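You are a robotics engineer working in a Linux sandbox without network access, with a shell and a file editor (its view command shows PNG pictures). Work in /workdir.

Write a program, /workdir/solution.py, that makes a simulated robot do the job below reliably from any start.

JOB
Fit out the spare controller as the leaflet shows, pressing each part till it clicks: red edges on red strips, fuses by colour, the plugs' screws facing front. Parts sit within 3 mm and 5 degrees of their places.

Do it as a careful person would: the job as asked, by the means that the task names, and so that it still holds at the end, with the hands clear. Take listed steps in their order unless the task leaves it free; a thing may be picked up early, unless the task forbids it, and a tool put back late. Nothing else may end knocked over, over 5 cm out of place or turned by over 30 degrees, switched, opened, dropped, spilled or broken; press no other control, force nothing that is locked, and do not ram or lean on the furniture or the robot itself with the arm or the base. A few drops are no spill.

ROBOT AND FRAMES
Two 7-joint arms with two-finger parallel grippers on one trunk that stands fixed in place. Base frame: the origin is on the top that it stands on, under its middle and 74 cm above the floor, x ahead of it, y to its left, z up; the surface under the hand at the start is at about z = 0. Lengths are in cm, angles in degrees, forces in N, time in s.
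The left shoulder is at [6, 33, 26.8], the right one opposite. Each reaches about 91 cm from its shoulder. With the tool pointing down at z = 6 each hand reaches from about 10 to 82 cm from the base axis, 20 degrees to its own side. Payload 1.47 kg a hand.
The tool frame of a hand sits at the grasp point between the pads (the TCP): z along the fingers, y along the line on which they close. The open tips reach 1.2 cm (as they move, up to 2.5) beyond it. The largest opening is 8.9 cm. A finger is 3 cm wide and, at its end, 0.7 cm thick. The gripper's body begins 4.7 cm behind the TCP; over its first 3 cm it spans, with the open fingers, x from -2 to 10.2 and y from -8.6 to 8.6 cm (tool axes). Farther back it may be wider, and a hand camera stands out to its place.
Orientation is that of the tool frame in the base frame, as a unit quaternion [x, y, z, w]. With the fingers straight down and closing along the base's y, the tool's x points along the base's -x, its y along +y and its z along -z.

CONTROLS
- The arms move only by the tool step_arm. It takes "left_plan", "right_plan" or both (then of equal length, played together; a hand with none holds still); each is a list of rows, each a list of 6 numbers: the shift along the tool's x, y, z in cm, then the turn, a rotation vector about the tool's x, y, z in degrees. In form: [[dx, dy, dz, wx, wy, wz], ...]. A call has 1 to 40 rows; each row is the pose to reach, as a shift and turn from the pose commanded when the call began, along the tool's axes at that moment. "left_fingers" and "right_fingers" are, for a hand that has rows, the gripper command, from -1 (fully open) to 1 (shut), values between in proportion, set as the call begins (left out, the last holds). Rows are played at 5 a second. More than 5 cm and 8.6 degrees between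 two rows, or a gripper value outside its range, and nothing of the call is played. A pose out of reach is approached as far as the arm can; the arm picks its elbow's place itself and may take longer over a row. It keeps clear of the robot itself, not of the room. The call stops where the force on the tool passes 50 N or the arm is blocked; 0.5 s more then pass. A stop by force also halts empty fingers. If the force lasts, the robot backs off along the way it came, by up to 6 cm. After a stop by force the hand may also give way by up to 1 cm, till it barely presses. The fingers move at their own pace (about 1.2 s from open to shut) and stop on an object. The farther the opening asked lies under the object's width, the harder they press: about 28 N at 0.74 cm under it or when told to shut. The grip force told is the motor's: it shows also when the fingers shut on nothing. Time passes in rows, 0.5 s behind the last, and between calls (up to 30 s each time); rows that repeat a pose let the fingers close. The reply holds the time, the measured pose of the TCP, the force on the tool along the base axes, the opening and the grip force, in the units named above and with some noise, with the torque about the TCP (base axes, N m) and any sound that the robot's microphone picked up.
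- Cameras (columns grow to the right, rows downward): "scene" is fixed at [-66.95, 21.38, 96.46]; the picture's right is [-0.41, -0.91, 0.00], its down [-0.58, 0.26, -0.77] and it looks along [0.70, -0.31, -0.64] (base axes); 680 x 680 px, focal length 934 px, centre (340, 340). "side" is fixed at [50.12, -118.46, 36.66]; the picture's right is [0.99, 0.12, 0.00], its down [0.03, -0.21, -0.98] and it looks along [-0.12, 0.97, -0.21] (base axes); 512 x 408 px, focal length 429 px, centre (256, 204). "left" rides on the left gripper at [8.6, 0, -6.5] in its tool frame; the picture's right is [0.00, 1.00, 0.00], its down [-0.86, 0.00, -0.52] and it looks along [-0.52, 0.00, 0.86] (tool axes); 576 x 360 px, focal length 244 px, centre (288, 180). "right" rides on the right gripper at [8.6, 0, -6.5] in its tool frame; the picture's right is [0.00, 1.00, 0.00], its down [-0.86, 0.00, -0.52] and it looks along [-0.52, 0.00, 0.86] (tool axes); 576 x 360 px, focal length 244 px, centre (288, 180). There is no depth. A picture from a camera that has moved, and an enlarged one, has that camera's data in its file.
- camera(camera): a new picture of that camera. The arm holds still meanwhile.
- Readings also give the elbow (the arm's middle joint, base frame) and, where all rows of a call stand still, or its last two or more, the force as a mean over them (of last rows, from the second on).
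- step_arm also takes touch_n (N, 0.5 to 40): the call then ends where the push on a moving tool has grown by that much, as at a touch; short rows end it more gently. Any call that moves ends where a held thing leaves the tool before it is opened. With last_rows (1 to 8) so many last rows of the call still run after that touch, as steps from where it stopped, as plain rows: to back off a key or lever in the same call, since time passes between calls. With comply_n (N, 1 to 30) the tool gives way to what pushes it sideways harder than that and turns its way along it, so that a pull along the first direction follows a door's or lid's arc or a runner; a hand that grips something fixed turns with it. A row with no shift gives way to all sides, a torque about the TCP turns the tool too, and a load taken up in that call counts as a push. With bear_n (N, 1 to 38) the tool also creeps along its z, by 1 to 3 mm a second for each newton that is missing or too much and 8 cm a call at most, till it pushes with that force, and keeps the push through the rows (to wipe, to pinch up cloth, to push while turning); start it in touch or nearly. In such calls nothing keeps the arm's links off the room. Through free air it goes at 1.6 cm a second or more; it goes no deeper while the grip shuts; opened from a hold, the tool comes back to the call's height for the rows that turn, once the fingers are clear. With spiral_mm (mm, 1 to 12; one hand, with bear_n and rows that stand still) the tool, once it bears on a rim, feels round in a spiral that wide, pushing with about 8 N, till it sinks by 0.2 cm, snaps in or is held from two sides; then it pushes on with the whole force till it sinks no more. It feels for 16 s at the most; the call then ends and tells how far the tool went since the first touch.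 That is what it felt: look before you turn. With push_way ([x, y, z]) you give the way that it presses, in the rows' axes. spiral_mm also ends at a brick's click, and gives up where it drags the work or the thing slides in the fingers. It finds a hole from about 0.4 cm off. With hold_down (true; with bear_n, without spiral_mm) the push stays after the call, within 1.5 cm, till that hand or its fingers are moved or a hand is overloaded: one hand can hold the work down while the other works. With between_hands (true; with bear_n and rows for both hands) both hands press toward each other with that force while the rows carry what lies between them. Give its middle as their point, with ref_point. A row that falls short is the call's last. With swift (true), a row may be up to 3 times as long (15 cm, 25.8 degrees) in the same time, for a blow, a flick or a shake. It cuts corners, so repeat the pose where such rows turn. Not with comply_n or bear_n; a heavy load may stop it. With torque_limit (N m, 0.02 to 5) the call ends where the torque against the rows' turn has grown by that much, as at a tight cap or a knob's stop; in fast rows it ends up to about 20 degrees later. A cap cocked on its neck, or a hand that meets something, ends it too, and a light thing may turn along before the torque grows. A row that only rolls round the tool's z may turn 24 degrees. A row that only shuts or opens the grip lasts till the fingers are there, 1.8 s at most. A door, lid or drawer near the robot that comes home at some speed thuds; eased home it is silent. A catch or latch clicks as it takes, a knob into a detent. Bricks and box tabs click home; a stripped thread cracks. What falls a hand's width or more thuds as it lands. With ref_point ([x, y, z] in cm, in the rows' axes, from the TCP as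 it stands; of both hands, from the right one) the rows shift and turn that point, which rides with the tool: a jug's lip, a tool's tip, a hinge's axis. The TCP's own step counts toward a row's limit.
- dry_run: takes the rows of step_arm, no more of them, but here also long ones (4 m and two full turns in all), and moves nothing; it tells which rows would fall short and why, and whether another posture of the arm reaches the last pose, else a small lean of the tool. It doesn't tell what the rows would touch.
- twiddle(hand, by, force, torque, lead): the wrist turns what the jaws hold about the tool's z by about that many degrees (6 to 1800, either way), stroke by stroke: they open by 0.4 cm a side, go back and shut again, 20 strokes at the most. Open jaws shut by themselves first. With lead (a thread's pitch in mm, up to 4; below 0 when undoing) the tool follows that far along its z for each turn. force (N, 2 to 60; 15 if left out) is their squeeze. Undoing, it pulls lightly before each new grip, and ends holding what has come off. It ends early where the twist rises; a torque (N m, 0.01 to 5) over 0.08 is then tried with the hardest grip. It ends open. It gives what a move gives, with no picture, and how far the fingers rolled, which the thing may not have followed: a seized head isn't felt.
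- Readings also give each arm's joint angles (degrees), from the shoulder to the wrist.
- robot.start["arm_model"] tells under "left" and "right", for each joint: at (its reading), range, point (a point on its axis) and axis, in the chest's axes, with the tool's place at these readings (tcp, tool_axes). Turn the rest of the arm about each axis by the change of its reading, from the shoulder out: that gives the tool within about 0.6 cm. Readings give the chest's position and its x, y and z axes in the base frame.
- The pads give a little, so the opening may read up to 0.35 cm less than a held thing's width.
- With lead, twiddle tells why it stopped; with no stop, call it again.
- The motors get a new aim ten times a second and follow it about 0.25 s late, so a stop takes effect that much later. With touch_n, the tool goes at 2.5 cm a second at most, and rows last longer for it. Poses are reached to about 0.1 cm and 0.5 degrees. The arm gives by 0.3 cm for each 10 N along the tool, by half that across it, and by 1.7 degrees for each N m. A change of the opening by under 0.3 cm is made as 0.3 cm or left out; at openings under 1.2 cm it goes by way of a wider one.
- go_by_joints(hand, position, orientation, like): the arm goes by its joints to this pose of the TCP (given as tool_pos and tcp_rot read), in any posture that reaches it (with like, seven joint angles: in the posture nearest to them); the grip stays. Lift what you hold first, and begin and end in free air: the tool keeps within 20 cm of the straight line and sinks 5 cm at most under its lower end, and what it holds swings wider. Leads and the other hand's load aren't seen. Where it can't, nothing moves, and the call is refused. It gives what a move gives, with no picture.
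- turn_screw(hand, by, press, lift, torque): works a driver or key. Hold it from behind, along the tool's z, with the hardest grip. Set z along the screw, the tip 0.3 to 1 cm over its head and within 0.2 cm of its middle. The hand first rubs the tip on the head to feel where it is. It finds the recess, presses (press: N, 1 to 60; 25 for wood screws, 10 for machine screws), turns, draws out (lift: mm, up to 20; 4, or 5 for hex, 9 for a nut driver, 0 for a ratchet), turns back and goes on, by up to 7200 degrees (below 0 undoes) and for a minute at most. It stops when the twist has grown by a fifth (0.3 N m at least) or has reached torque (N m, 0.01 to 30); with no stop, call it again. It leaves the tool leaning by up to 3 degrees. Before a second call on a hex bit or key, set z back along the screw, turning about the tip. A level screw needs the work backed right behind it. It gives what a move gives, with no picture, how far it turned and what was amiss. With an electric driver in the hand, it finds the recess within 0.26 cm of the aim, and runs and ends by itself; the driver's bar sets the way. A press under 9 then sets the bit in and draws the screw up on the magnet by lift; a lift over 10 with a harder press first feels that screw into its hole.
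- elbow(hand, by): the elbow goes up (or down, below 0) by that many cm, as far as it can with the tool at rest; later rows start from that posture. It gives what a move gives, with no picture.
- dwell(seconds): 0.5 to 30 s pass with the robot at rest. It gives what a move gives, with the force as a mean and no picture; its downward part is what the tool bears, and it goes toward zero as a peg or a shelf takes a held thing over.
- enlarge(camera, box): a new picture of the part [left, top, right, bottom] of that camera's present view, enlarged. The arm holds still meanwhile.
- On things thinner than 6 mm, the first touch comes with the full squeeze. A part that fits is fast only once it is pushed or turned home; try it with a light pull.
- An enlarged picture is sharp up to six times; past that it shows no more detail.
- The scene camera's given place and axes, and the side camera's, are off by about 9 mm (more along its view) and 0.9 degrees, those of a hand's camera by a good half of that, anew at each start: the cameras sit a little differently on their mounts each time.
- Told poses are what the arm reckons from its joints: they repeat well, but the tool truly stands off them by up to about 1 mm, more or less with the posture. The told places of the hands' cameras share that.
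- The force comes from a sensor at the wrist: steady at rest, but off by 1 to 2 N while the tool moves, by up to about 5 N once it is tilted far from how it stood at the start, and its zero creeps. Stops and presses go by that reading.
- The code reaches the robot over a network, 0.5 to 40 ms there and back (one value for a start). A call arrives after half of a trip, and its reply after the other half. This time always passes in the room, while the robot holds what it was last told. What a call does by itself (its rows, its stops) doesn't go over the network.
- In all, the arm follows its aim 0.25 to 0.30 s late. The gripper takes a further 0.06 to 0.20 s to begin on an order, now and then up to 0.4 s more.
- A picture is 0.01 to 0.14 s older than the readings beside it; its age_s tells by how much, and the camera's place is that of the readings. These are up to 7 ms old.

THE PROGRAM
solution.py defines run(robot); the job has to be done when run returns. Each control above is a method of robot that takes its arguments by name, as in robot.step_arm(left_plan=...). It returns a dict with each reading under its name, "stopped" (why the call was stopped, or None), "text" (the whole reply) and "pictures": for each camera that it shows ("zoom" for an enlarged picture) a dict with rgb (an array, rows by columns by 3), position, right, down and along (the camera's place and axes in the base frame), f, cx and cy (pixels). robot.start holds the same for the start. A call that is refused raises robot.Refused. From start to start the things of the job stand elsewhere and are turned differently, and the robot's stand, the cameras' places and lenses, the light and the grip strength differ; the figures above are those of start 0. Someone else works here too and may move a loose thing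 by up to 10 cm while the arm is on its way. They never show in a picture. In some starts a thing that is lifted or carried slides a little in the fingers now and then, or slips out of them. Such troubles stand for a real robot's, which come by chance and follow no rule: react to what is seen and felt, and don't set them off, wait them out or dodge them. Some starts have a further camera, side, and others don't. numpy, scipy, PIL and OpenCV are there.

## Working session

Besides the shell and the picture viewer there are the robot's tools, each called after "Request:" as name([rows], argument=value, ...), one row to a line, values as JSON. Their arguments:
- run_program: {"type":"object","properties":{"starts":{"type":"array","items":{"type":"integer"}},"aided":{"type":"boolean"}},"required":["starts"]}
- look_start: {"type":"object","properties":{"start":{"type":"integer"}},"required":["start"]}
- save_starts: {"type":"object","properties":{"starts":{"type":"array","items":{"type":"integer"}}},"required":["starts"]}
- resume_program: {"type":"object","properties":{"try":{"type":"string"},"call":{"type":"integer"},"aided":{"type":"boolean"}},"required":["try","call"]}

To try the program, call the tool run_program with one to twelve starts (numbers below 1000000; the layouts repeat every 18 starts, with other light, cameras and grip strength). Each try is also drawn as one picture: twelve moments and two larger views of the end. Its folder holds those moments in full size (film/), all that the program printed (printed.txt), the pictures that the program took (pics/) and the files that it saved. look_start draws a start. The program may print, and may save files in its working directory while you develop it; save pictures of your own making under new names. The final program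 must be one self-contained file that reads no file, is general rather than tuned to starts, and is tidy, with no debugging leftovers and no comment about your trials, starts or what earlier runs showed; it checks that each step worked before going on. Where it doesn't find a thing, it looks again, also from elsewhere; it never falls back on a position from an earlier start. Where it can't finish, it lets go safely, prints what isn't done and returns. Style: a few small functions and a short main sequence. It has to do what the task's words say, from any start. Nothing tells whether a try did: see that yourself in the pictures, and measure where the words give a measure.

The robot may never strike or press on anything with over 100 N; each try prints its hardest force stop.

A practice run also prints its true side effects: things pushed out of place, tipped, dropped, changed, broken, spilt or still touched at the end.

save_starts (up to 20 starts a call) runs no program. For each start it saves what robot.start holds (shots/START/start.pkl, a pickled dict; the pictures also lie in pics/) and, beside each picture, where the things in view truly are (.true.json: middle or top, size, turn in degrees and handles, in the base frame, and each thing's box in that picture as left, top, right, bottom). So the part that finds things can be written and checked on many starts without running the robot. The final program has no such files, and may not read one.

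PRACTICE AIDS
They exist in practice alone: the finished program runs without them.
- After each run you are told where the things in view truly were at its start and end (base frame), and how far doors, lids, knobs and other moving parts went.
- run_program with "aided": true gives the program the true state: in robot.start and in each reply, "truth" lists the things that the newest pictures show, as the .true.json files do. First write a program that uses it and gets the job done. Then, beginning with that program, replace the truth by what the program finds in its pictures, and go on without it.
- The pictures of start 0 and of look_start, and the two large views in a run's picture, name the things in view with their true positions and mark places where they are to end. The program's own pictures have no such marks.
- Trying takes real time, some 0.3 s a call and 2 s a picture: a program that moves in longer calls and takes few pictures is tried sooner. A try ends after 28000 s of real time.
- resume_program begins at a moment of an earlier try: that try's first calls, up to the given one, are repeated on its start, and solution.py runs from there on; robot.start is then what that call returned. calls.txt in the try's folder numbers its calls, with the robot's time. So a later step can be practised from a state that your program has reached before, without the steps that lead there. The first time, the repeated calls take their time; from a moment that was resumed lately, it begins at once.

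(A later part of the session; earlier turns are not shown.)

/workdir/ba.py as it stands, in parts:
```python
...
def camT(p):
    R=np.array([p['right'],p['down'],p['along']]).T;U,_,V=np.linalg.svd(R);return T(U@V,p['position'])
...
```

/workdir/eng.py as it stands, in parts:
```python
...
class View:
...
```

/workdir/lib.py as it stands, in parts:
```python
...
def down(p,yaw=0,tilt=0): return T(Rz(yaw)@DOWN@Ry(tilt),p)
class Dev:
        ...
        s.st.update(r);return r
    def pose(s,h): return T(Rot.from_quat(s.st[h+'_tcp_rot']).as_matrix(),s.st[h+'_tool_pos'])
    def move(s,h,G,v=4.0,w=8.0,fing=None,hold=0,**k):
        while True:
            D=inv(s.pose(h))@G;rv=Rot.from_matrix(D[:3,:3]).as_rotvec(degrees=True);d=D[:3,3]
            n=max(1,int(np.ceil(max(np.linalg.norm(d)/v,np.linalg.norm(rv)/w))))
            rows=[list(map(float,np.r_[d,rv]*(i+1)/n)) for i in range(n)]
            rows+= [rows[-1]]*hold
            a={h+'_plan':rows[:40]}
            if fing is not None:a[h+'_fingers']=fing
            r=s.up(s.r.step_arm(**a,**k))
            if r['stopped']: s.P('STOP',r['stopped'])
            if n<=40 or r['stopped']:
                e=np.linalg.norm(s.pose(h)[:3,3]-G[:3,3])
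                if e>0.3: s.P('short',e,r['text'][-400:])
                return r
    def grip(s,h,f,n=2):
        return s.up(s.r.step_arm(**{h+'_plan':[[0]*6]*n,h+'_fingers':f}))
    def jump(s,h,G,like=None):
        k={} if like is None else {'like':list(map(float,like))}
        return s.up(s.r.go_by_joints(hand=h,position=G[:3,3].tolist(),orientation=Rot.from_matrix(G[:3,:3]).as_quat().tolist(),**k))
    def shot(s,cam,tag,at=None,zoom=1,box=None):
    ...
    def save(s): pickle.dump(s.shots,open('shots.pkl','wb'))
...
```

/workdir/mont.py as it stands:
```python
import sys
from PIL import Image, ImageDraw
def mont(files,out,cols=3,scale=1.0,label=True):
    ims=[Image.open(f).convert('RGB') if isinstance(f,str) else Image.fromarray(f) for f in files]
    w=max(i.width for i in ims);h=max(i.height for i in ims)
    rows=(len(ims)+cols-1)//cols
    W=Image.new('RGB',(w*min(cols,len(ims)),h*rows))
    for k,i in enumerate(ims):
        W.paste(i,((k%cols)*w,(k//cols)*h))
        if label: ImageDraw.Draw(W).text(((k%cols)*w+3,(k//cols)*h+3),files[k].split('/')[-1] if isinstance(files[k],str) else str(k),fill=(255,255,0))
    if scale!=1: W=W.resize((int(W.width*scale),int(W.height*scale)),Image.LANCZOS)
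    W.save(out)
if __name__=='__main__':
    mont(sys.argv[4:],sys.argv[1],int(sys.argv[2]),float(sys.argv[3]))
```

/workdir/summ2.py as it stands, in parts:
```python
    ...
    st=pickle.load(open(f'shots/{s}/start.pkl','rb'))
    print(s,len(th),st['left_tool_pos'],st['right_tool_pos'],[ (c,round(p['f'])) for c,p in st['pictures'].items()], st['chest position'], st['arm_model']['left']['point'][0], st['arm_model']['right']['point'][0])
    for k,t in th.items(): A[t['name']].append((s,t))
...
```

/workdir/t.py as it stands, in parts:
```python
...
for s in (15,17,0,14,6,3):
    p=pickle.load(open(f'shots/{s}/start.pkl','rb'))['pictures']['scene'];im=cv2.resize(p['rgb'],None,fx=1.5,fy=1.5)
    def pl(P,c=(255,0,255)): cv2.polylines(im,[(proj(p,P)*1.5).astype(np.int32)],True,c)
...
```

View /workdir/v/a.png

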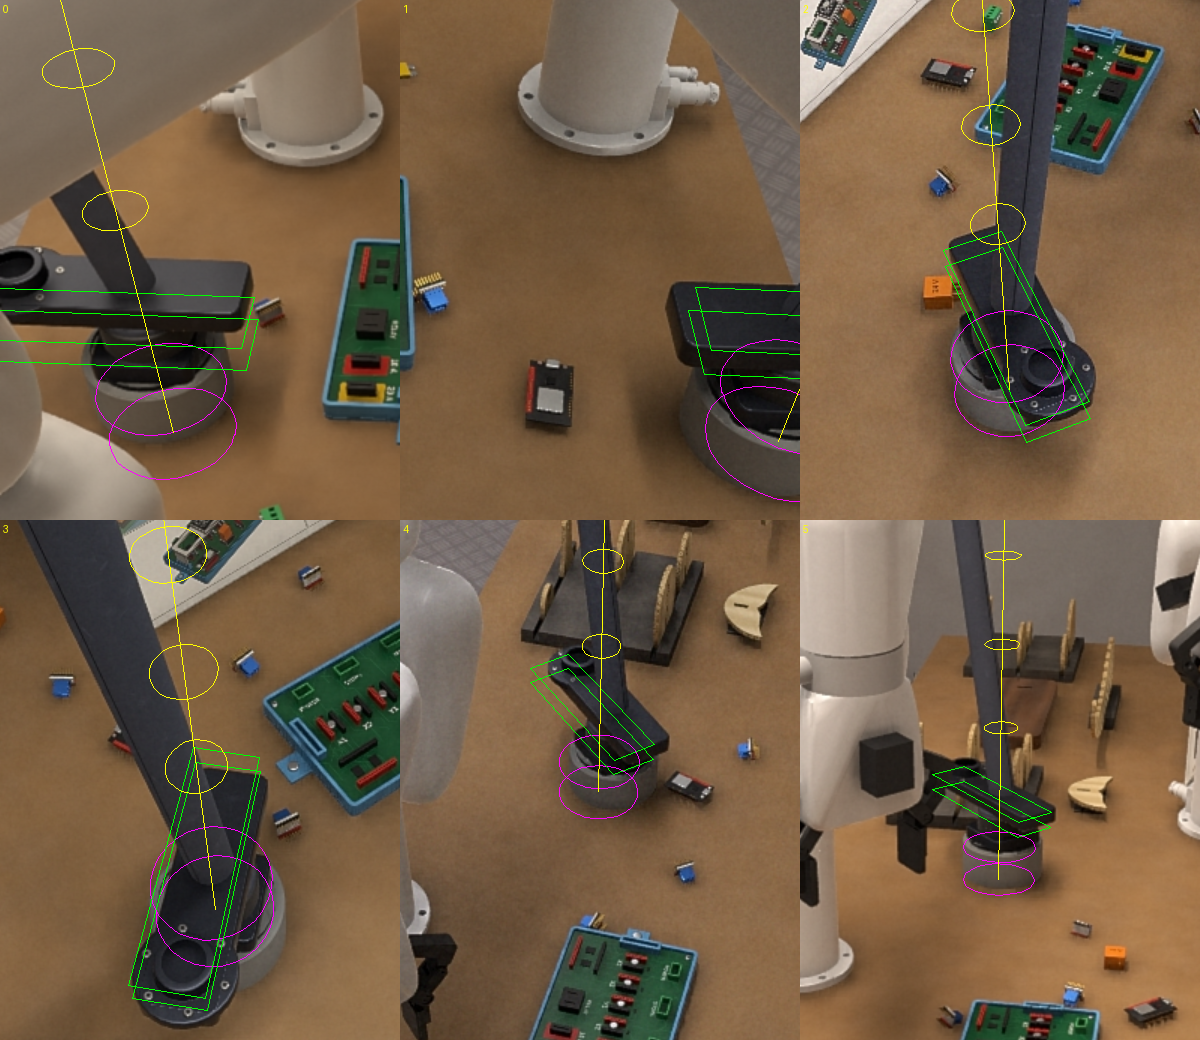

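```bash
cd /workdir; cat > kin.py <<'E'
import numpy as np
from scipy.spatial.transform import Rotation
inv=np.linalg.inv
def shift(*p):
    T=np.eye(4);T[:3,3]=p;return T
def turn(axis,deg):
    T=np.eye(4);T[:3,:3]=Rotation.from_euler(axis,deg,degrees=True).as_matrix();return T
DOWN=turn('y',180)
class Kin:
    def __init__(s,m,chest=(0,0,26.8)):
        s.at=np.array(m['at']);s.lo,s.hi=np.array(m['range']).T;s.axis=np.array(m['axis']);s.axis/=np.linalg.norm(s.axis,axis=1)[:,None]
        s.point=np.array(m['point'])+chest
        s.T0=shift(*(np.array(m['tcp'])+chest));s.T0[:3,:3]=Rotation.from_matrix(np.array(m['tool_axes']).T).as_matrix()
    def links(s,q):
        q=np.atleast_2d(q);R=Rotation.from_rotvec(((q-s.at)[:,:,None]*s.axis).reshape(-1,3),degrees=True).as_matrix().reshape(-1,7,3,3)
        M=np.zeros((len(q),7,4,4));M[...,:3,:3]=R;M[...,:3,3]=s.point-(R@s.point[...,None])[...,0];M[...,3,3]=1
        for i in range(1,7): M[:,i]=M[:,i-1]@M[:,i]
        return M[:,6]@s.T0,(M[...,:3,:3]@s.point[...,None])[...,0]+M[...,:3,3],(M[...,:3,:3]@s.axis[...,None])[...,0]
    def solve(s,goals,q,steps=40,relax=.1):
        q=np.array(q,float)
        for i in range(steps):
            T,P,A=s.links(q)
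            e=np.c_[(goals[...,:3,3]-T[:,:3,3])/30,Rotation.from_matrix(goals[...,:3,:3]@T[:,:3,:3].transpose(0,2,1)).as_rotvec()]
            J=np.concatenate([np.cross(A,T[:,None,:3,3]-P)/30,A],2).transpose(0,2,1)
            pull=np.radians(-q*[0,0,1,0,.5,0,0]*relax+.5*(np.clip(q,s.lo+25,s.hi-25)-q))*(i<steps-6)*(relax>0)
            d=pull+(J.transpose(0,2,1)@np.linalg.solve(J@J.transpose(0,2,1)+1e-3*np.eye(6),(e-(J@pull[...,None])[...,0])[...,None]))[...,0]
            q=np.clip(q+np.degrees(d)/np.maximum(1,abs(d).max(1)/.5)[:,None],s.lo+8,s.hi-8)
        return q,np.linalg.norm(e,axis=1)<2e-3
    def seeds(s,G):
        d=G[:3,3]-s.point[0];a=np.degrees(np.arctan2(d[1],d[0]))*s.axis[0,2]
        return np.array([[a,0,0,100,w,80,r] for w in(0,) for r in(-130,-45,45,130)]+[[a,20,0,100,w,70,r] for w in(-80,80) for r in(-110,0,110)])
    def best(s,G):
        q,ok=s.solve(G,s.seeds(G));q=q[ok]
        return q[np.argsort(abs(q[:,2])+.5*abs(q[:,4]))]
E
cat > solution.py <<'E'
import sys; sys.path.insert(0,'/workdir')
from lib import *
from kin import *
def run(robot):
    d=Dev(robot);K={h:Kin(robot.start['arm_model'][h]) for h in('left','right')}
    def go(h,G):
        q=K[h].best(G)[0];t=d.st['time'];q0=np.array(d.st[h+'_joint angles'])
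        try: r=d.jump(h,G,q)
        except robot.Refused as e: d.P('REFUSED',e);return
        d.P(h,q.round(),np.round(d.st[h+'_joint angles']),'dq',abs(q-q0).max().round(),'t %.1f'%(d.st['time']-t),(inv(G)@d.pose(h))[:3,3].round(2),r['stopped'],[k for k in r if k not in robot.start],(inv(K[h].links(d.st[h+'_joint angles'])[0][0])@d.pose(h))[:3,3].round(2))
    try:
        go('left',down([28,22,32],-90));go('right',down([28,-30,32],90))
        d.grip('left',0.55);d.grip('right',0.55)
        P=shift(30,0,20)@turn('z',0)@turn('x',45)   # part frame: z towards the right hand
        B=P@shift(0,0,2.5)@turn('z',90)@DOWN
        A=P@turn('x',-90)@shift(0,1.55,1.8)@turn('z',90)@DOWN
        d.P(A.round(2),B.round(2))
        go('left',A);go('right',B@shift(0,0,-6))
        for g in (3,2,1.5,1,.6,.3,.1,0,-.2):
            D=inv(d.pose('right'))@B@shift(0,0,-g)
            d.P(g,robot.dry_run(right_plan=[[*D[:3,3],0,0,0]])['text'])
        for g in (2,1,.5,.2):
            r=d.move('right',B@shift(0,0,-g),v=1);d.P(g,(inv(B)@d.pose('right'))[:3,3].round(2),r['right_wrist_force'])
        d.shot('left','a');d.shot('right','a');d.shot('scene','a');d.shot('side','a')
    finally: d.save()
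E
```

```text
(no output)
```

Request:
run_program(starts=[1], aided=true)

```text
start 1: the program ran to its end; ended at 22 s after 23 calls; force stops 0; side effects: none; picture: runs/007_start1/film.png
truly, at the start (base frame, cm): stepper driver middle [46.1, -13.1, 0.7], turned -71.0 degrees; stepper driver middle [45.3, 15.1, 0.7], turned -48.0 degrees; stepper driver middle [36.6, 12.2, 0.7], turned -99.0 degrees; stepper driver middle [17.3, -12.1, 0.7], turned -55.0 degrees; stepper driver middle [35.2, 7.0, 0.7], turned -11.0 degrees; processor board middle [24.3, 9.2, 0.7], turned -134.0 degrees; relay middle [39.7, -16.8, 0.9], turned -10.0 degrees; red fuse middle [38.5, -57.3, 0.2], turned 4.0 degrees; yellow fuse middle [25.5, -38.9, 0.2], turned -42.0 degrees; small terminal plug middle [33.0, -33.5, 0.7], turned -148.0 degrees; medium terminal plug middle [27.9, -26.4, 0.7], turned 28.0 degrees; large terminal plug middle [23.2, -29.0, 1.1], turned -90.0 degrees; fan bridge middle [40.2, -31.3, 2.2], turned -85.0 degrees; fan middle [22.1, -48.5, 0.8], turned 104.0 degrees; controller leaflet middle [60.8, -8.0, 13.3], turned -95.0 degrees; fuse holder middle [30.5, -44.5, 0.6], turned -90.0 degrees
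truly, at the end (base frame, cm): stepper driver middle [46.1, -13.1, 0.7], turned -71.0 degrees; stepper driver middle [45.3, 15.1, 0.7], turned -48.0 degrees; stepper driver middle [36.6, 12.2, 0.7], turned -99.0 degrees; stepper driver middle [17.3, -12.1, 0.7], turned -55.0 degrees; stepper driver middle [35.2, 7.0, 0.7], turned -11.0 degrees; processor board middle [24.3, 9.2, 0.7], turned -134.0 degrees; relay middle [39.7, -16.8, 0.9], turned -10.0 degrees; red fuse middle [38.5, -57.3, 0.2], turned 4.0 degrees; yellow fuse middle [25.5, -38.9, 0.2], turned -42.0 degrees; small terminal plug middle [33.0, -33.5, 0.7], turned -148.0 degrees; medium terminal plug middle [27.9, -26.4, 0.7], turned 28.0 degrees; large terminal plug middle [23.2, -29.0, 1.1], turned -90.0 degrees; fan bridge middle [40.2, -31.3, 2.2], turned -85.0 degrees; fan middle [22.1, -48.5, 0.8], turned 104.0 degrees; controller leaflet middle [60.8, -8.0, 13.3], turned -95.0 degrees
```

```bash
cd /workdir; cat runs/007*/dbg.txt | cut -c1-260; python3 mont.py v/a.png 2 1 $(ls runs/007*/pics/*.png | tail -4)
```

```text
left [ 27. -46.  -0. 140.  -0.  87. 117.] [ 24. -47.   2. 140.   1.  87. 115.] dq 247.0 t 5.5 [-0.03 -0.02  0.02] None [] [0.01 0.02 0.02]
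right [  8. -52.   0. 142.   0.  90.  98.] [  7. -52.   0. 142.   0.  90.  98.] dq 66.0 t 2.1 [-0.03  0.06  0.03] None [] [ 0.01  0.01 -0.01]
[[-0.   -1.    0.   30.  ]
 [-0.71  0.   -0.71  2.37]
 [ 0.71 -0.   -0.71 20.18]
 [ 0.    0.    0.    1.  ]] [[-0.   -1.    0.   30.  ]
 [-0.71  0.    0.71 -1.77]
 [-0.71  0.   -0.71 21.77]
 [ 0.    0.    0.    1.  ]]
left [ 53. -29. -12. 160.  61.  31. -97.] [ 54. -29. -12. 160.  60.  30. -97.] dq 212.0 t 4.9 [ 0.03 -0.03 -0.03] None [] [ 0.07 -0.01 -0.05]
right [ 44. -41. -11. 159.  44.  44.  95.] [ 42. -41.  -9. 159.  46.  45.  95.] dq 46.0 t 1.7 [0.01 0.02 0.02] None [] [-0.02 -0.02 -0.03]
3 every row is in reach
2 every row is in reach
1.5 every row is in reach
1 every row is in reach
0.6 every row is in reach
0.3 every row is in reach
0.1 every row is in reach
0 every row is in reach
-0.2 every row is in reach
2 [ 0.04 -0.04 -2.  ] [-0.3, -0.1, 0.1]
1 [-0.1   0.04 -0.98] [-0.1, 0.0, 0.1]
0.5 [ 0.1  -0.03 -0.53] [-0.3, 0.2, 0.2]
0.2 [-0.09  0.   -0.18] [-0.3, 0.0, 0.1]
```

View /workdir/v/a.png

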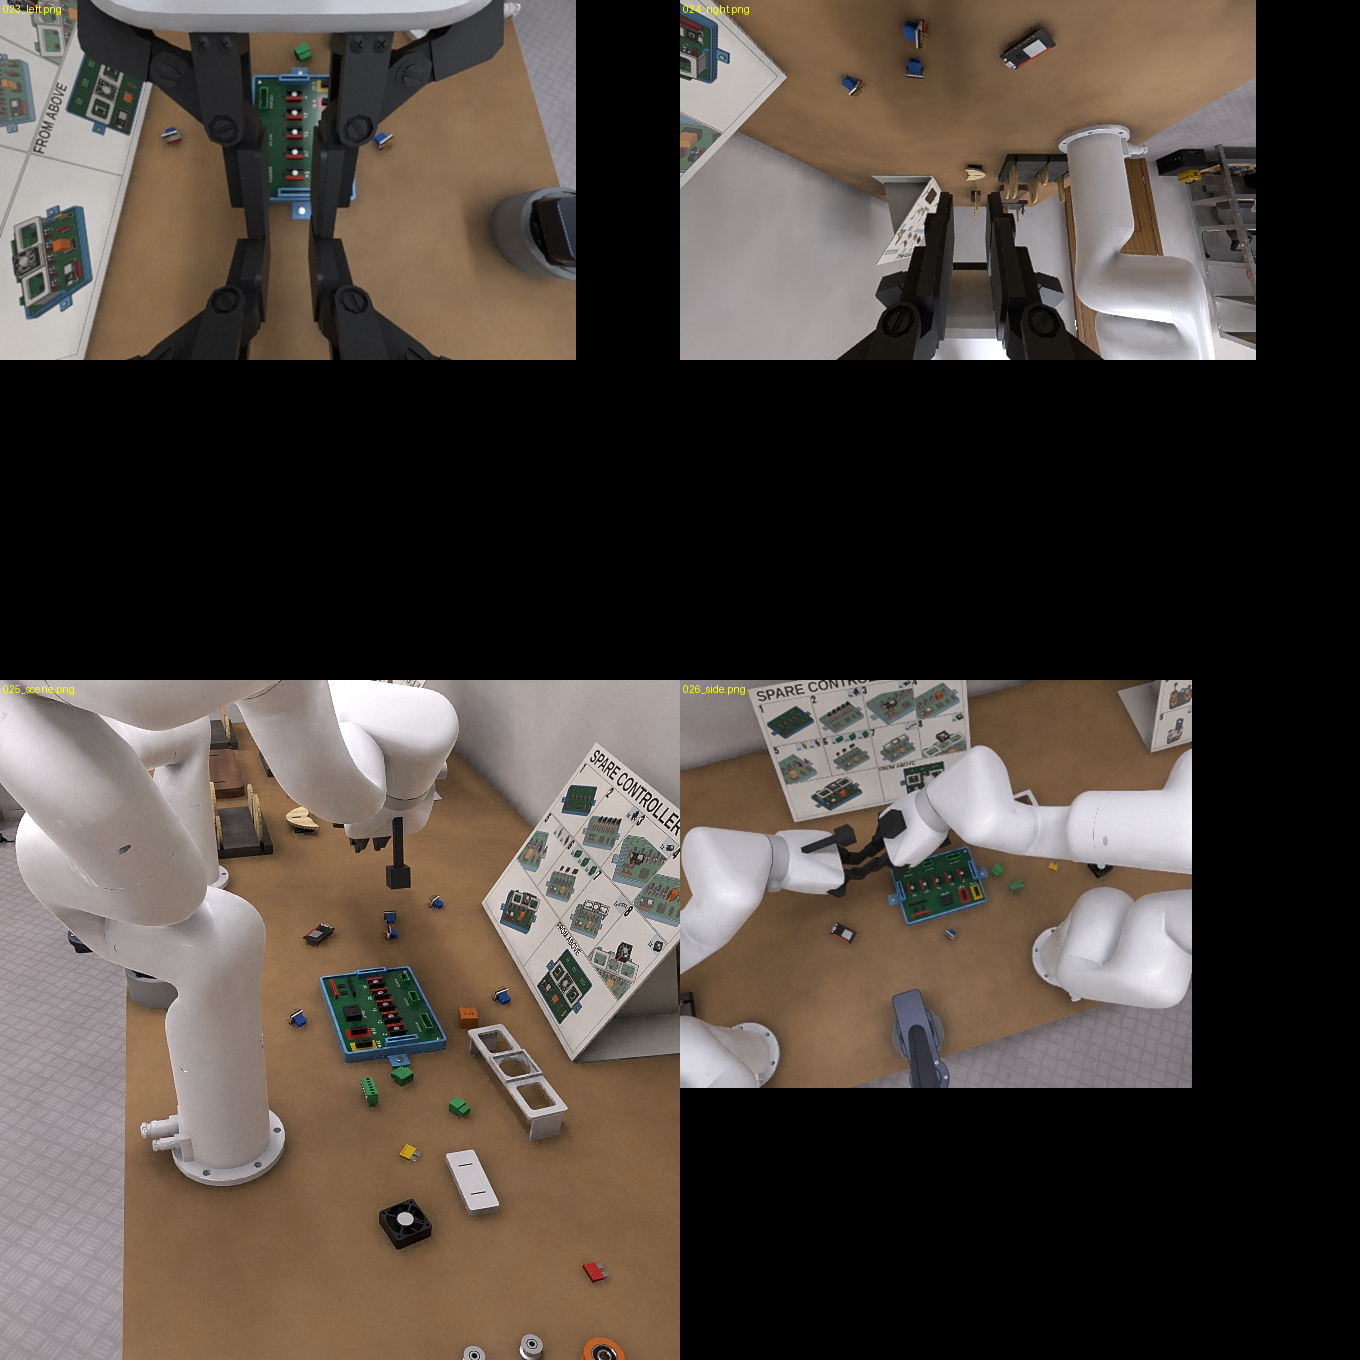

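```bash
cd /workdir; python3 -c "
from ba import *
M=np.array([inv(T(Rot.from_quat(p['read']['right_tcp_rot']).as_matrix(),p['read']['right_tool_pos']))@camT(p) for p in S]);print(np.median(M,0).round(4),M.std(0).round(4).max(1))"
mkdir -p src; cat > src/a_geometry.py <<'E'
"""Fits out the spare controller: drivers, processor, relay, fuses, plugs, fan bridge and fan.

Everything is modelled as coloured boxes. The hand cameras are calibrated on the controller, and a
part is located by fitting its model to enlarged pictures. A part that lies on its side is passed
from one hand to the other to bring it upright. Lengths are in cm, angles in degrees, and poses are
4 x 4 matrices in the base frame unless their name says otherwise.
"""
import itertools

import cv2
import numpy as np
from numpy.linalg import inv, norm
from scipy.spatial.transform import Rotation


class Trouble(Exception):
    """A step could not be planned, or its check failed."""


# ---------------------------------------------------------------- poses and boxes

def shift(x, y, z):
    pose = np.eye(4)
    pose[:3, 3] = x, y, z
    return pose


def twist(six):
    """The pose given by a shift and a rotation vector."""
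    pose = shift(*six[:3])
    pose[:3, :3] = Rotation.from_rotvec(six[3:], degrees=True).as_matrix()
    return pose


def untwist(pose):
    return np.r_[pose[:3, 3], Rotation.from_matrix(pose[:3, :3]).as_rotvec(degrees=True)]


def turn(axis, angle):
    return twist(angle * np.eye(6)[3 + "xyz".index(axis)])


def carry(pose, points):
    return points @ np.swapaxes(pose[..., :3, :3], -1, -2) + (pose[:3, 3] if pose.ndim == 2 else pose[:, None, :3, 3])


def heading(vector):
    return np.degrees(np.arctan2(vector[1], vector[0]))


PALETTE = dict(table=(135, 103, 72), red=(185, 50, 46), blue=(35, 80, 150), tray=(90, 150, 205),
               green=(65, 160, 95), pcb=(35, 90, 55), black=(42, 42, 42), white=(200, 200, 196),
               gold=(170, 135, 60), orange=(215, 115, 45), yellow=(212, 168, 42), metal=(170, 170, 168))
COLOURS = list(PALETTE)


def box(colour, x, y, dx, dy, bottom, top):
    return [(COLOURS.index(colour), x - dx / 2, y - dy / 2, bottom, x + dx / 2, y + dy / 2, top)]


def boxes(colour, xs, ys, dx, dy, bottom, top):
    return [box(colour, x, y, dx, dy, bottom, top)[0] for x in xs for y in ys]


def walls(colour, x, y, outer, inner, bottom, top):
    """Four walls round a rectangular hole."""
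    (ox, oy), (ix, iy) = outer, inner
    return (boxes(colour, x + BOTH * (ox + ix) / 4, [y], (ox - ix) / 2, oy, bottom, top)
            + boxes(colour, [x], y + BOTH * (oy + iy) / 4, ix, (oy - iy) / 2, bottom, top))


def row(count, pitch):
    return (np.arange(count) - (count - 1) / 2) * pitch


BOTH = row(2, 2)


class Model:
    """A rigid thing made of coloured boxes."""

    def __init__(self, pieces):
        pieces = np.array(pieces, float)
        self.colour, self.low, self.high = pieces[:, 0].astype(int), pieces[:, 1:4], pieces[:, 4:]
        self.middle = (self.low.min(0) + self.high.max(0)) / 2
        self.size = self.high.max(0) - self.low.min(0)
        self.corners = self.skin(1e3)

    def skin(self, spacing):
        """Points on the faces of all boxes."""
        points = []
        for low, high in zip(self.low, self.high):
            steps = [np.linspace(0, 1, int(np.ceil(length / spacing)) + 1) for length in high - low]
            grid = np.array(list(itertools.product(*steps)))
            points.append(low + grid[((grid == 0) | (grid == 1)).any(1)] * (high - low))
        return np.vstack(points)

    def distance(self, points):
        """How far points lie outside the boxes (negative inside)."""
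        best = np.full(points.shape[:-1], np.inf)
        for low, high in zip(self.low, self.high):
            out = np.maximum(low - points, points - high)
            best = np.minimum(best, norm(np.maximum(out, 0), axis=-1) + np.minimum(out.max(-1), 0))
        return best
E
cat > src/b_models.py <<'E'
# ---------------------------------------------------------------- the things of the job
# The controller's frame has x to the right and y to the back, as in the leaflet's view from above.
# A part's frame is turned like the controller's once the part is fitted, with z = 0 at its lowest point.

PCB_TOP = 1.2
DRIVER_X = row(5, 2.8)
PLUG_X = {3: -5.6, 4: -0.8, 6: 5.0}
FUSE_X = dict(red=4.6, yellow=7.4)


def controller_model():
    z = PCB_TOP
    pieces = box("pcb", 0, 0, 16.7, 12.6, 0, z) + walls("tray", 0, 0, (17.4, 13.3), (16.8, 12.7), 0, 1.55)
    for colour, side in (("red", -1), ("black", 1)):
        pieces += boxes(colour, DRIVER_X + side * .635, [.8], .37, 2.14, z, 2.03)
        pieces += box(colour, -5.4, -4 + side * 1.27, 3.92, .37, z, 2.03)
        pieces += walls("black", .8 + side * .6, -4, (1.2, 2.1), (.14, 1.04), z, 2.18)
        pieces += walls("tray", side * 8.1, .8, (1.0, 4.18), (.445, 3.62), z, 2.18)
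    for poles, x in PLUG_X.items():
        pieces += walls("green", x, 5, (poles * .508 + .2, 1.09), (poles * .508 - .11, .78), z, 2.08)
    for colour, x in FUSE_X.items():
        pieces += walls("black", x, -4, (.745, 2.09), (.145, 1.51), z, 2.08) + box(colour, x, -4, 1.93, 3.23, z, z + .003)
    return Model(pieces + boxes("metal", DRIVER_X, [.8], .45, .45, z, 1.95))


def driver_model():
    return Model(box("red", -.637, 0, .286, 2.03, .58, 1.0) + box("black", .637, 0, .286, 2.03, .58, .83)
                 + box("white", .143, 0, 1.274, 2.03, .83, 1.0) + box("blue", 0, 0, .87, 1.3, 1.0, 2.29)
                 + boxes("gold", BOTH * .635, row(8, .254), .07, .07, 0, .58))


def processor_model():
    return Model(box("black", 0, 0, 4.99, 2.85, .84, 1.0) + box("red", 0, -1.27, 3.83, .33, .59, 1.01)
                 + box("black", 0, 1.27, 3.83, .26, .59, .84) + box("metal", .9, 0, 1.8, 1.6, 1.0, 1.3)
                 + box("metal", -2.25, 0, .69, .87, 1.0, 1.27) + boxes("gold", row(15, .254), BOTH * 1.27, .07, .07, 0, .59))


def relay_model():
    return Model(box("orange", 0, 0, 2.27, 1.72, .82, 3.19) + boxes("gold", BOTH * .6, BOTH * .3, .07, .36, 0, .82))


def fuse_model(colour):
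    return Model(box(colour, 0, 0, .36, 1.78, .655, 1.71) + box(colour, 0, 0, .5, 1.88, 1.71, 1.885)
                 + boxes("metal", [0], BOTH * .46, .07, .517, 0, .655))


def plug_model(poles):
    length, xs = poles * .508, row(poles, .508)
    return Model(box("green", 0, 0, length - .015, 1.285, .78, 2.06) + box("green", 0, 0, length - .19, .7, 0, .78)
                 + boxes("metal", xs, [-.69], .28, .1, 1.3, 1.58) + boxes("black", xs, [.105], .32, .4, 2.0, 2.063))


def bridge_model():
    return Model(boxes("white", BOTH * 8.1, [0], .37, 3.52, 0, 3.5) + boxes("white", BOTH * 7.8, [0], 1.02, 4.82, 3.5, 3.8)
                 + boxes("white", [0], BOTH * 1.98, 14.58, .86, 3.5, 3.8) + boxes("white", BOTH * 2.5, [0], 1.26, 3.1, 3.5, 3.8)
                 + walls("white", 0, 0, (4.68, 4.68), (4.08, 4.08), 3.8, 4.3))


def fan_model():
    return Model(box("black", 0, 0, 3.99, 3.99, 0, 1.48) + boxes("white", [0], [0], 1.45, .8, 1.48, 1.49)
                 + boxes("white", [0], [0], .8, 1.45, 1.48, 1.49))


CONTROLLER = controller_model()
HOLDER = Model(box("white", 0, 0, 8, 3.2, 0, 1.1))
LEAFLET = Model(box("white", 0, 0, 42, 1, 0, 32.5))
LEAFLET_LEAN = turn("x", -35)


# ---------------------------------------------------------------- the robot's own shape

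DOWN = turn("y", 180)
CAMERA = np.array([[0, -.8562, -.5166, 8.62], [1, 0, 0, 0], [0, -.5166, .8562, -6.49], [0, 0, 0, 1]])
FULL_OPENING = 8.9
MAST = Model(box("black", 0, 0, 9.6, 9.6, 0, 9) + box("black", -2, 0, 18.5, 5.4, 8.5, 12)
             + box("black", -2, 0, 6, 4.4, 12, 40) + box("black", -6, 0, 10, 6, 40, 90))
PALM = Model(box("white", 0, 0, 6.4, 9, -8, -4) + box("white", 0, 0, 7.6, 10.4, -18, -8)
             + box("black", -4.9, 0, 2.6, 3.6, -12.3, -8) + box("black", 8.9, 0, 3.4, 3.2, -10.2, -6.4))


def tip_length(opening):
    """How far the finger tips reach beyond the TCP; the linkage swings them forward as they shut."""
    return np.sqrt(5.5 ** 2 - (opening / 2 - .9) ** 2) - 3


def finger_model(opening):
    half, tip = opening / 2, tip_length(opening)
    return Model(boxes("black", [0], BOTH * (half + .33), 3.15, .66, tip - 4, tip)
                 + boxes("black", [0], BOTH * (half + 1), 1.6, .7, tip - 4, tip - .45)
                 + boxes("black", [0], BOTH * (half + 1.4), 3.1, 2.4, tip - 6.5, tip - 4)
                 + boxes("black", [0], BOTH * (half + 3.3), 1.4, 1.6, tip - 9, tip - 4.5))
E
cat > src/c_arm.py <<'E'
# ---------------------------------------------------------------- arms

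class Chain:
    """Kinematics of one arm, for many postures at once."""

    def __init__(self, model, chest):
        self.at, self.axis = np.array(model["at"]), np.array(model["axis"])
        self.low, self.high = np.array(model["range"]).T
        self.point = np.array(model["point"]) + chest
        self.tool = shift(*np.add(model["tcp"], chest))
        self.tool[:3, :3] = Rotation.from_matrix(np.transpose(model["tool_axes"])).as_matrix()

    def forward(self, postures):
        """The tool poses, and the points and axes of the joints."""
        turns = (np.atleast_2d(postures) - self.at)[:, :, None] * self.axis
        spin = Rotation.from_rotvec(turns.reshape(-1, 3), degrees=True).as_matrix().reshape(-1, 7, 3, 3)
        links = np.tile(np.eye(4), (len(spin), 7, 1, 1))
        links[..., :3, :3], links[..., :3, 3] = spin, self.point - np.einsum("njab,jb->nja", spin, self.point)
        for joint in range(1, 7):
            links[:, joint] = links[:, joint - 1] @ links[:, joint]
        points, axes = (np.einsum("njab,jb->nja", links[..., :3, :3], v) for v in (self.point, self.axis))
        return links[:, 6] @ self.tool, points + links[..., :3, 3], axes

    def solve(self, goals, postures, relax=1.0, steps=36):
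        """Damped least squares; while `relax` acts, the elbow drifts up and the joints off their ends."""
        q = np.array(postures, float)
        for step in range(steps):
            tool, points, axes = self.forward(q)
            spin = Rotation.from_matrix(goals[..., :3, :3] @ tool[:, :3, :3].transpose(0, 2, 1)).as_rotvec()
            error = np.c_[(goals[..., :3, 3] - tool[:, :3, 3]) / 30, spin][..., None]
            jt = np.concatenate([np.cross(axes, tool[:, None, :3, 3] - points) / 30, axes], 2)
            j = jt.transpose(0, 2, 1)
            pull = .6 * (np.clip(q, self.low + 30, self.high - 30) - q) - q * [0, 0, .1, 0, .05, 0, 0]
            pull = np.radians(pull)[..., None] * relax * (step < steps - 6)
            move = (pull + jt @ np.linalg.solve(j @ jt + 1e-3 * np.eye(6), error - j @ pull))[..., 0]
            q = np.clip(q + np.degrees(move) / np.maximum(1, 2 * abs(move).max(1))[:, None], self.low + 8, self.high - 8)
        return q, norm(error[..., 0], axis=1) < 2e-3

    def postures(self, goals):
        """Postures that reach the goals, and the number of the goal that each one reaches."""
        wrists = [(0, 80, roll) for roll in (-120, 0, 120)] + [(a, 50, roll) for a in (-75, 75) for roll in (-90, 90)]
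        seeds = [[heading(goal[:3, 3] - self.point[0]) * self.axis[0, 2], 0, 0, 110, *wrist] for goal in goals for wrist in wrists]
        index = np.repeat(np.arange(len(goals)), len(wrists))
        q, solved = self.solve(np.array(goals)[index], seeds)
        return q[solved], index[solved]

    def balls(self, postures):
        """Tool poses, and centres and radii of balls that cover the arm from the shoulder to the wrist."""
        tool, p, _ = self.forward(postures)
        spans = [(0, 2, (.1, .35, .6, .85), 8.5), (3, 4, (0, .2, .4), 8), (3, 4, (.6, .8, 1), 6.5), (4, 6, (.35,), 6.5)]
        centres = [p[:, a] + t * (p[:, b] - p[:, a]) for a, b, ts, _ in spans for t in ts] + [p[:, 6] - 8 * tool[:, :3, 2]]
        return tool, np.stack(centres, 1), np.array([r for _, _, ts, r in spans for _ in ts] + [5.5])


class Arm:
    """One arm with its gripper and camera."""

    def __init__(self, cell, side):
        self.cell, self.side = cell, side
        self.chain = Chain(cell.state["arm_model"][side], cell.state["chest position"])
        self.mount = np.eye(4)      # how the camera sits off its told place
        self.table = None           # the bench's colour in this camera
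        self.part = None            # what the fingers hold ...
        self.held = None            # ... and its pose in the tool frame

    def read(self, name):
        return np.array(self.cell.state[f"{self.side}_{name}"])

    @property
    def other(self):
        return next(arm for arm in self.cell.arms if arm is not self)

    @property
    def joints(self):
        return self.read("joint angles")

    @property
    def opening(self):
        return float(self.read("opening"))

    @property
    def pose(self):
        pose = shift(*self.read("tool_pos"))
        pose[:3, :3] = Rotation.from_quat(self.read("tcp_rot")).as_matrix()
        return pose

    def shape(self, opening=None):
        """Points on the gripper and on what it holds, in the tool frame."""
        points = [PALM.skin(4), finger_model(self.opening if opening is None else opening).skin(3.5)]
        if self.part:
            points.append(carry(self.held, Model([[0, *self.part.model.low.min(0), *self.part.model.high.max(0)]]).skin(3)))
        return np.vstack(points)

    def clearance(self, postures, obstacles, other=None, hands=True):
        """For each posture, the least distance to the obstacles, the mast and the other arm (in posture `other`)."""
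        tool, centres, radii = self.chain.balls(postures)
        shape = self.shape()
        points = np.concatenate([carry(tool, shape), centres], 1)
        pad = np.r_[np.zeros(len(shape)), radii]
        gaps = [model.distance(carry(inv(pose), points)) - pad for model, pose in [(MAST, np.eye(4)), *obstacles]]
        for arm in self.cell.arms:
            column = norm(points - np.clip(points, arm.chain.point[0] * [1, 1, 0], arm.chain.point[0]), axis=-1) - 7.5 - pad
            gaps.append(column if arm is not self else column[:, np.r_[:len(shape), -3:0]])
        if other is not False:
            tool, centres, radii = self.other.chain.balls(self.other.joints if other is None else other)
            gaps += [norm(points - centres[:, [k]], axis=-1) - radius - pad for k, radius in enumerate(radii)]
            local = carry(inv(tool), points)
            models = [PALM, finger_model(self.other.opening)]
            gaps += [(model.distance(local) - pad)[:, 0 if hands else len(shape):] for model in models]
        return np.min([gap.min(1) for gap in gaps], 0)

    def route(self, goal):
        """Postures to pass on a clear way to the goal posture, or None."""
        start, obstacles = self.joints, self.cell.obstacles()
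        margin = min(1.5, self.clearance([start, goal], obstacles).min() - .3)

        def clear(a, b):
            steps = np.linspace(a, b, int(abs(b - a).max() / 5) + 3)
            return self.clearance(steps, obstacles).min() > margin

        if clear(start, goal):
            return [goal]
        spread = np.random.default_rng(0).normal(size=(240, 7)) * np.linspace(.2, 1.4, 240)[:, None]
        vias = np.clip((start + goal) / 2 + spread * [35, 25, 15, 25, 25, 30, 50], self.chain.low + 15, self.chain.high - 15)
        vias = vias[self.clearance(vias, obstacles) > 3]
        vias = vias[np.argsort(norm(vias - start, axis=1) + norm(vias - goal, axis=1))][:40]
        for via in vias:
            if clear(start, via) and clear(via, goal):
                return [via, goal]
        firsts, seconds = [via for via in vias if clear(start, via)], [via for via in vias if clear(via, goal)]
        return next(([a, b, goal] for a in firsts[:6] for b in seconds[:6] if clear(a, b)), None)

    def travel(self, posture):
        """Goes to a posture by the joints, in legs short enough to be taken as planned. False if it can't."""
        for via in self.route(posture) or [None]:
            if via is None:
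                return False
            tools = self.chain.forward(np.linspace(self.joints, via, 9))[0][:, :3, 3]
            bow = norm(tools - np.linspace(tools[0], tools[-1], 9), axis=1).max()
            for q in np.linspace(self.joints, via, 2 + int(np.sqrt(bow / 4)))[1:]:
                pose = self.chain.forward(q)[0][0]
                try:
                    reply = self.cell.call("go_by_joints", hand=self.side, position=pose[:3, 3].tolist(), like=q.tolist(),
                                           orientation=Rotation.from_matrix(pose[:3, :3]).as_quat().tolist())
                except self.cell.robot.Refused:
                    return False
                if reply["stopped"]:
                    return False
        return True

    def effort(self, postures):
        """The cost of going to postures: their distance, and how cramped they are."""
        ends = np.maximum(0, 25 - np.minimum(postures - self.chain.low, self.chain.high - postures)).sum(1)
        return abs(postures - self.joints).max(1) / 100 + (abs(postures[:, 2]) + ends * 4) / 60

    def reach(self, goals, costs=None, margin=1.5):
        """Goes to the best of several tool poses and returns its number."""
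        q, index = self.chain.postures(goals)
        if len(q):
            cost = self.effort(q) + (0 if costs is None else np.array(costs)[index])
            free = self.clearance(q, self.cell.obstacles()) > margin
            for k in [k for k in np.argsort(cost) if free[k]][:8]:
                if self.travel(q[k]):
                    return index[k]
        raise Trouble(f"the {self.side} hand finds no clear way")

    def step(self, rows, **options):
        return self.cell.call("step_arm", **{self.side + "_plan": np.array(rows, float).tolist()}, **options)

    def move(self, goal, pace=2.5, rest=1, **options):
        """Moves the tool in a straight line, by `pace` cm a row at the most."""
        way = untwist(inv(self.pose) @ goal)
        count = int(np.clip(np.ceil(max(norm(way[:3]) / pace, norm(way[3:]) / 7)), 1, 40 - rest))
        return self.step([way * min(1, (k + 1) / count) for k in range(count + rest)], **options)

    def place(self, goal, tolerance=.02):
        """Moves the tool and corrects it until it reads the goal."""
        for _ in range(4):
            reply = self.move(goal, rest=2)
            error = untwist(inv(goal) @ self.pose)
            if reply["stopped"] or norm(error[:3]) > 1:
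                raise Trouble(f"the {self.side} hand fell short: {reply['stopped'] or 'out of reach'}")
            if norm(error[:3]) < tolerance and norm(error[3:]) < .3:
                return

    def fingers(self, opening):
        command = float(np.clip(1 - 2 * opening / FULL_OPENING, -1, 1))
        return self.step([[0] * 6], **{self.side + "_fingers": command})

    def picture(self, target=None, width=None):
        """A picture from this hand; with a target, enlarged to show `width` cm round it."""
        if target is None:
            return View(self.cell.call("camera", camera=self.side)["pictures"][self.side], self)
        lens = self.cell.start["pictures"][self.side]
        frame = np.array(lens["rgb"].shape[1::-1])
        x, y, depth = carry(inv(self.pose @ CAMERA @ self.mount), np.array(target, float))
        half = frame / 2 * np.clip(width * lens["f"] / depth / frame[1], 1 / 6, 1)
        middle = np.clip(np.array([x, y]) / depth * lens["f"] + [lens["cx"], lens["cy"]], half, frame - half)
        corners = np.r_[middle - half, middle + half].round().astype(int).tolist()
        return View(self.cell.call("enlarge", camera=self.side, box=corners)["pictures"]["zoom"], self)

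    def aim(self, target, distance, elevations, bearings=range(0, 360, 30)):
        """Points the camera at a target; a bearing is the way it looks, seen from above."""
        angles = list(itertools.product(elevations, bearings))
        goals = [shift(*target) @ turn("z", bearing + 90) @ turn("x", 90 + elevation) @ turn("y", 180)
                 @ turn("y", 0) @ shift(0, 0, -distance) for elevation, bearing in angles]
        goals = [looking(target, distance, elevation, bearing) @ inv(CAMERA @ self.mount) for elevation, bearing in angles]
        return angles[self.reach(goals, [abs(elevation - elevations[0]) / 8 for elevation, _ in angles])]


def looking(target, distance, elevation, bearing):
    """The pose of a hand camera that looks down at a target, with the fingers on its far side."""
    return shift(*target) @ turn("z", bearing + 90) @ turn("x", 270 - elevation + 0) @ shift(0, 0, -distance)
E
python3 - <<'E'
s=open('/workdir/src/c_arm.py').read()
s=s.replace('''        goals = [shift(*target) @ turn("z", bearing + 90) @ turn("x", 90 + elevation) @ turn("y", 180)
                 @ turn("y", 0) @ shift(0, 0, -distance) for elevation, bearing in angles]
''','')
open('/workdir/src/c_arm.py','w').write(s)
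exec(open('/workdir/src/a_geometry.py').read()+open('/workdir/src/b_models.py').read()+s)
print((DOWN@CAMERA).round(3))
for f in (lambda e:turn("z",90)@turn("x",270-e),lambda e:turn("z",90)@turn("x",90+e)): print(f(58.9).round(3))
E
```

```text
[[ 7.0000e-04 -8.5610e-01 -5.1680e-01  8.5903e+00]
 [ 1.0000e+00  6.0000e-04  3.0000e-04 -4.0700e-02]
 [ 1.0000e-04 -5.1680e-01  8.5610e-01 -6.5086e+00]
 [ 0.0000e+00  0.0000e+00  0.0000e+00  1.0000e+00]] [0.0526 0.0438 0.0194 0.    ]
[[ 0.     0.856  0.517 -8.62 ]
 [ 1.     0.     0.     0.   ]
 [ 0.     0.517 -0.856  6.49 ]
 [ 0.     0.     0.     1.   ]]
[[ 0.     0.856 -0.517  0.   ]
 [ 1.    -0.     0.     0.   ]
 [ 0.    -0.517 -0.856  0.   ]
 [ 0.     0.     0.     1.   ]]
[[ 0.     0.856  0.517  0.   ]
 [ 1.    -0.    -0.     0.   ]
 [ 0.     0.517 -0.856  0.   ]
 [ 0.     0.     0.     1.   ]]
```

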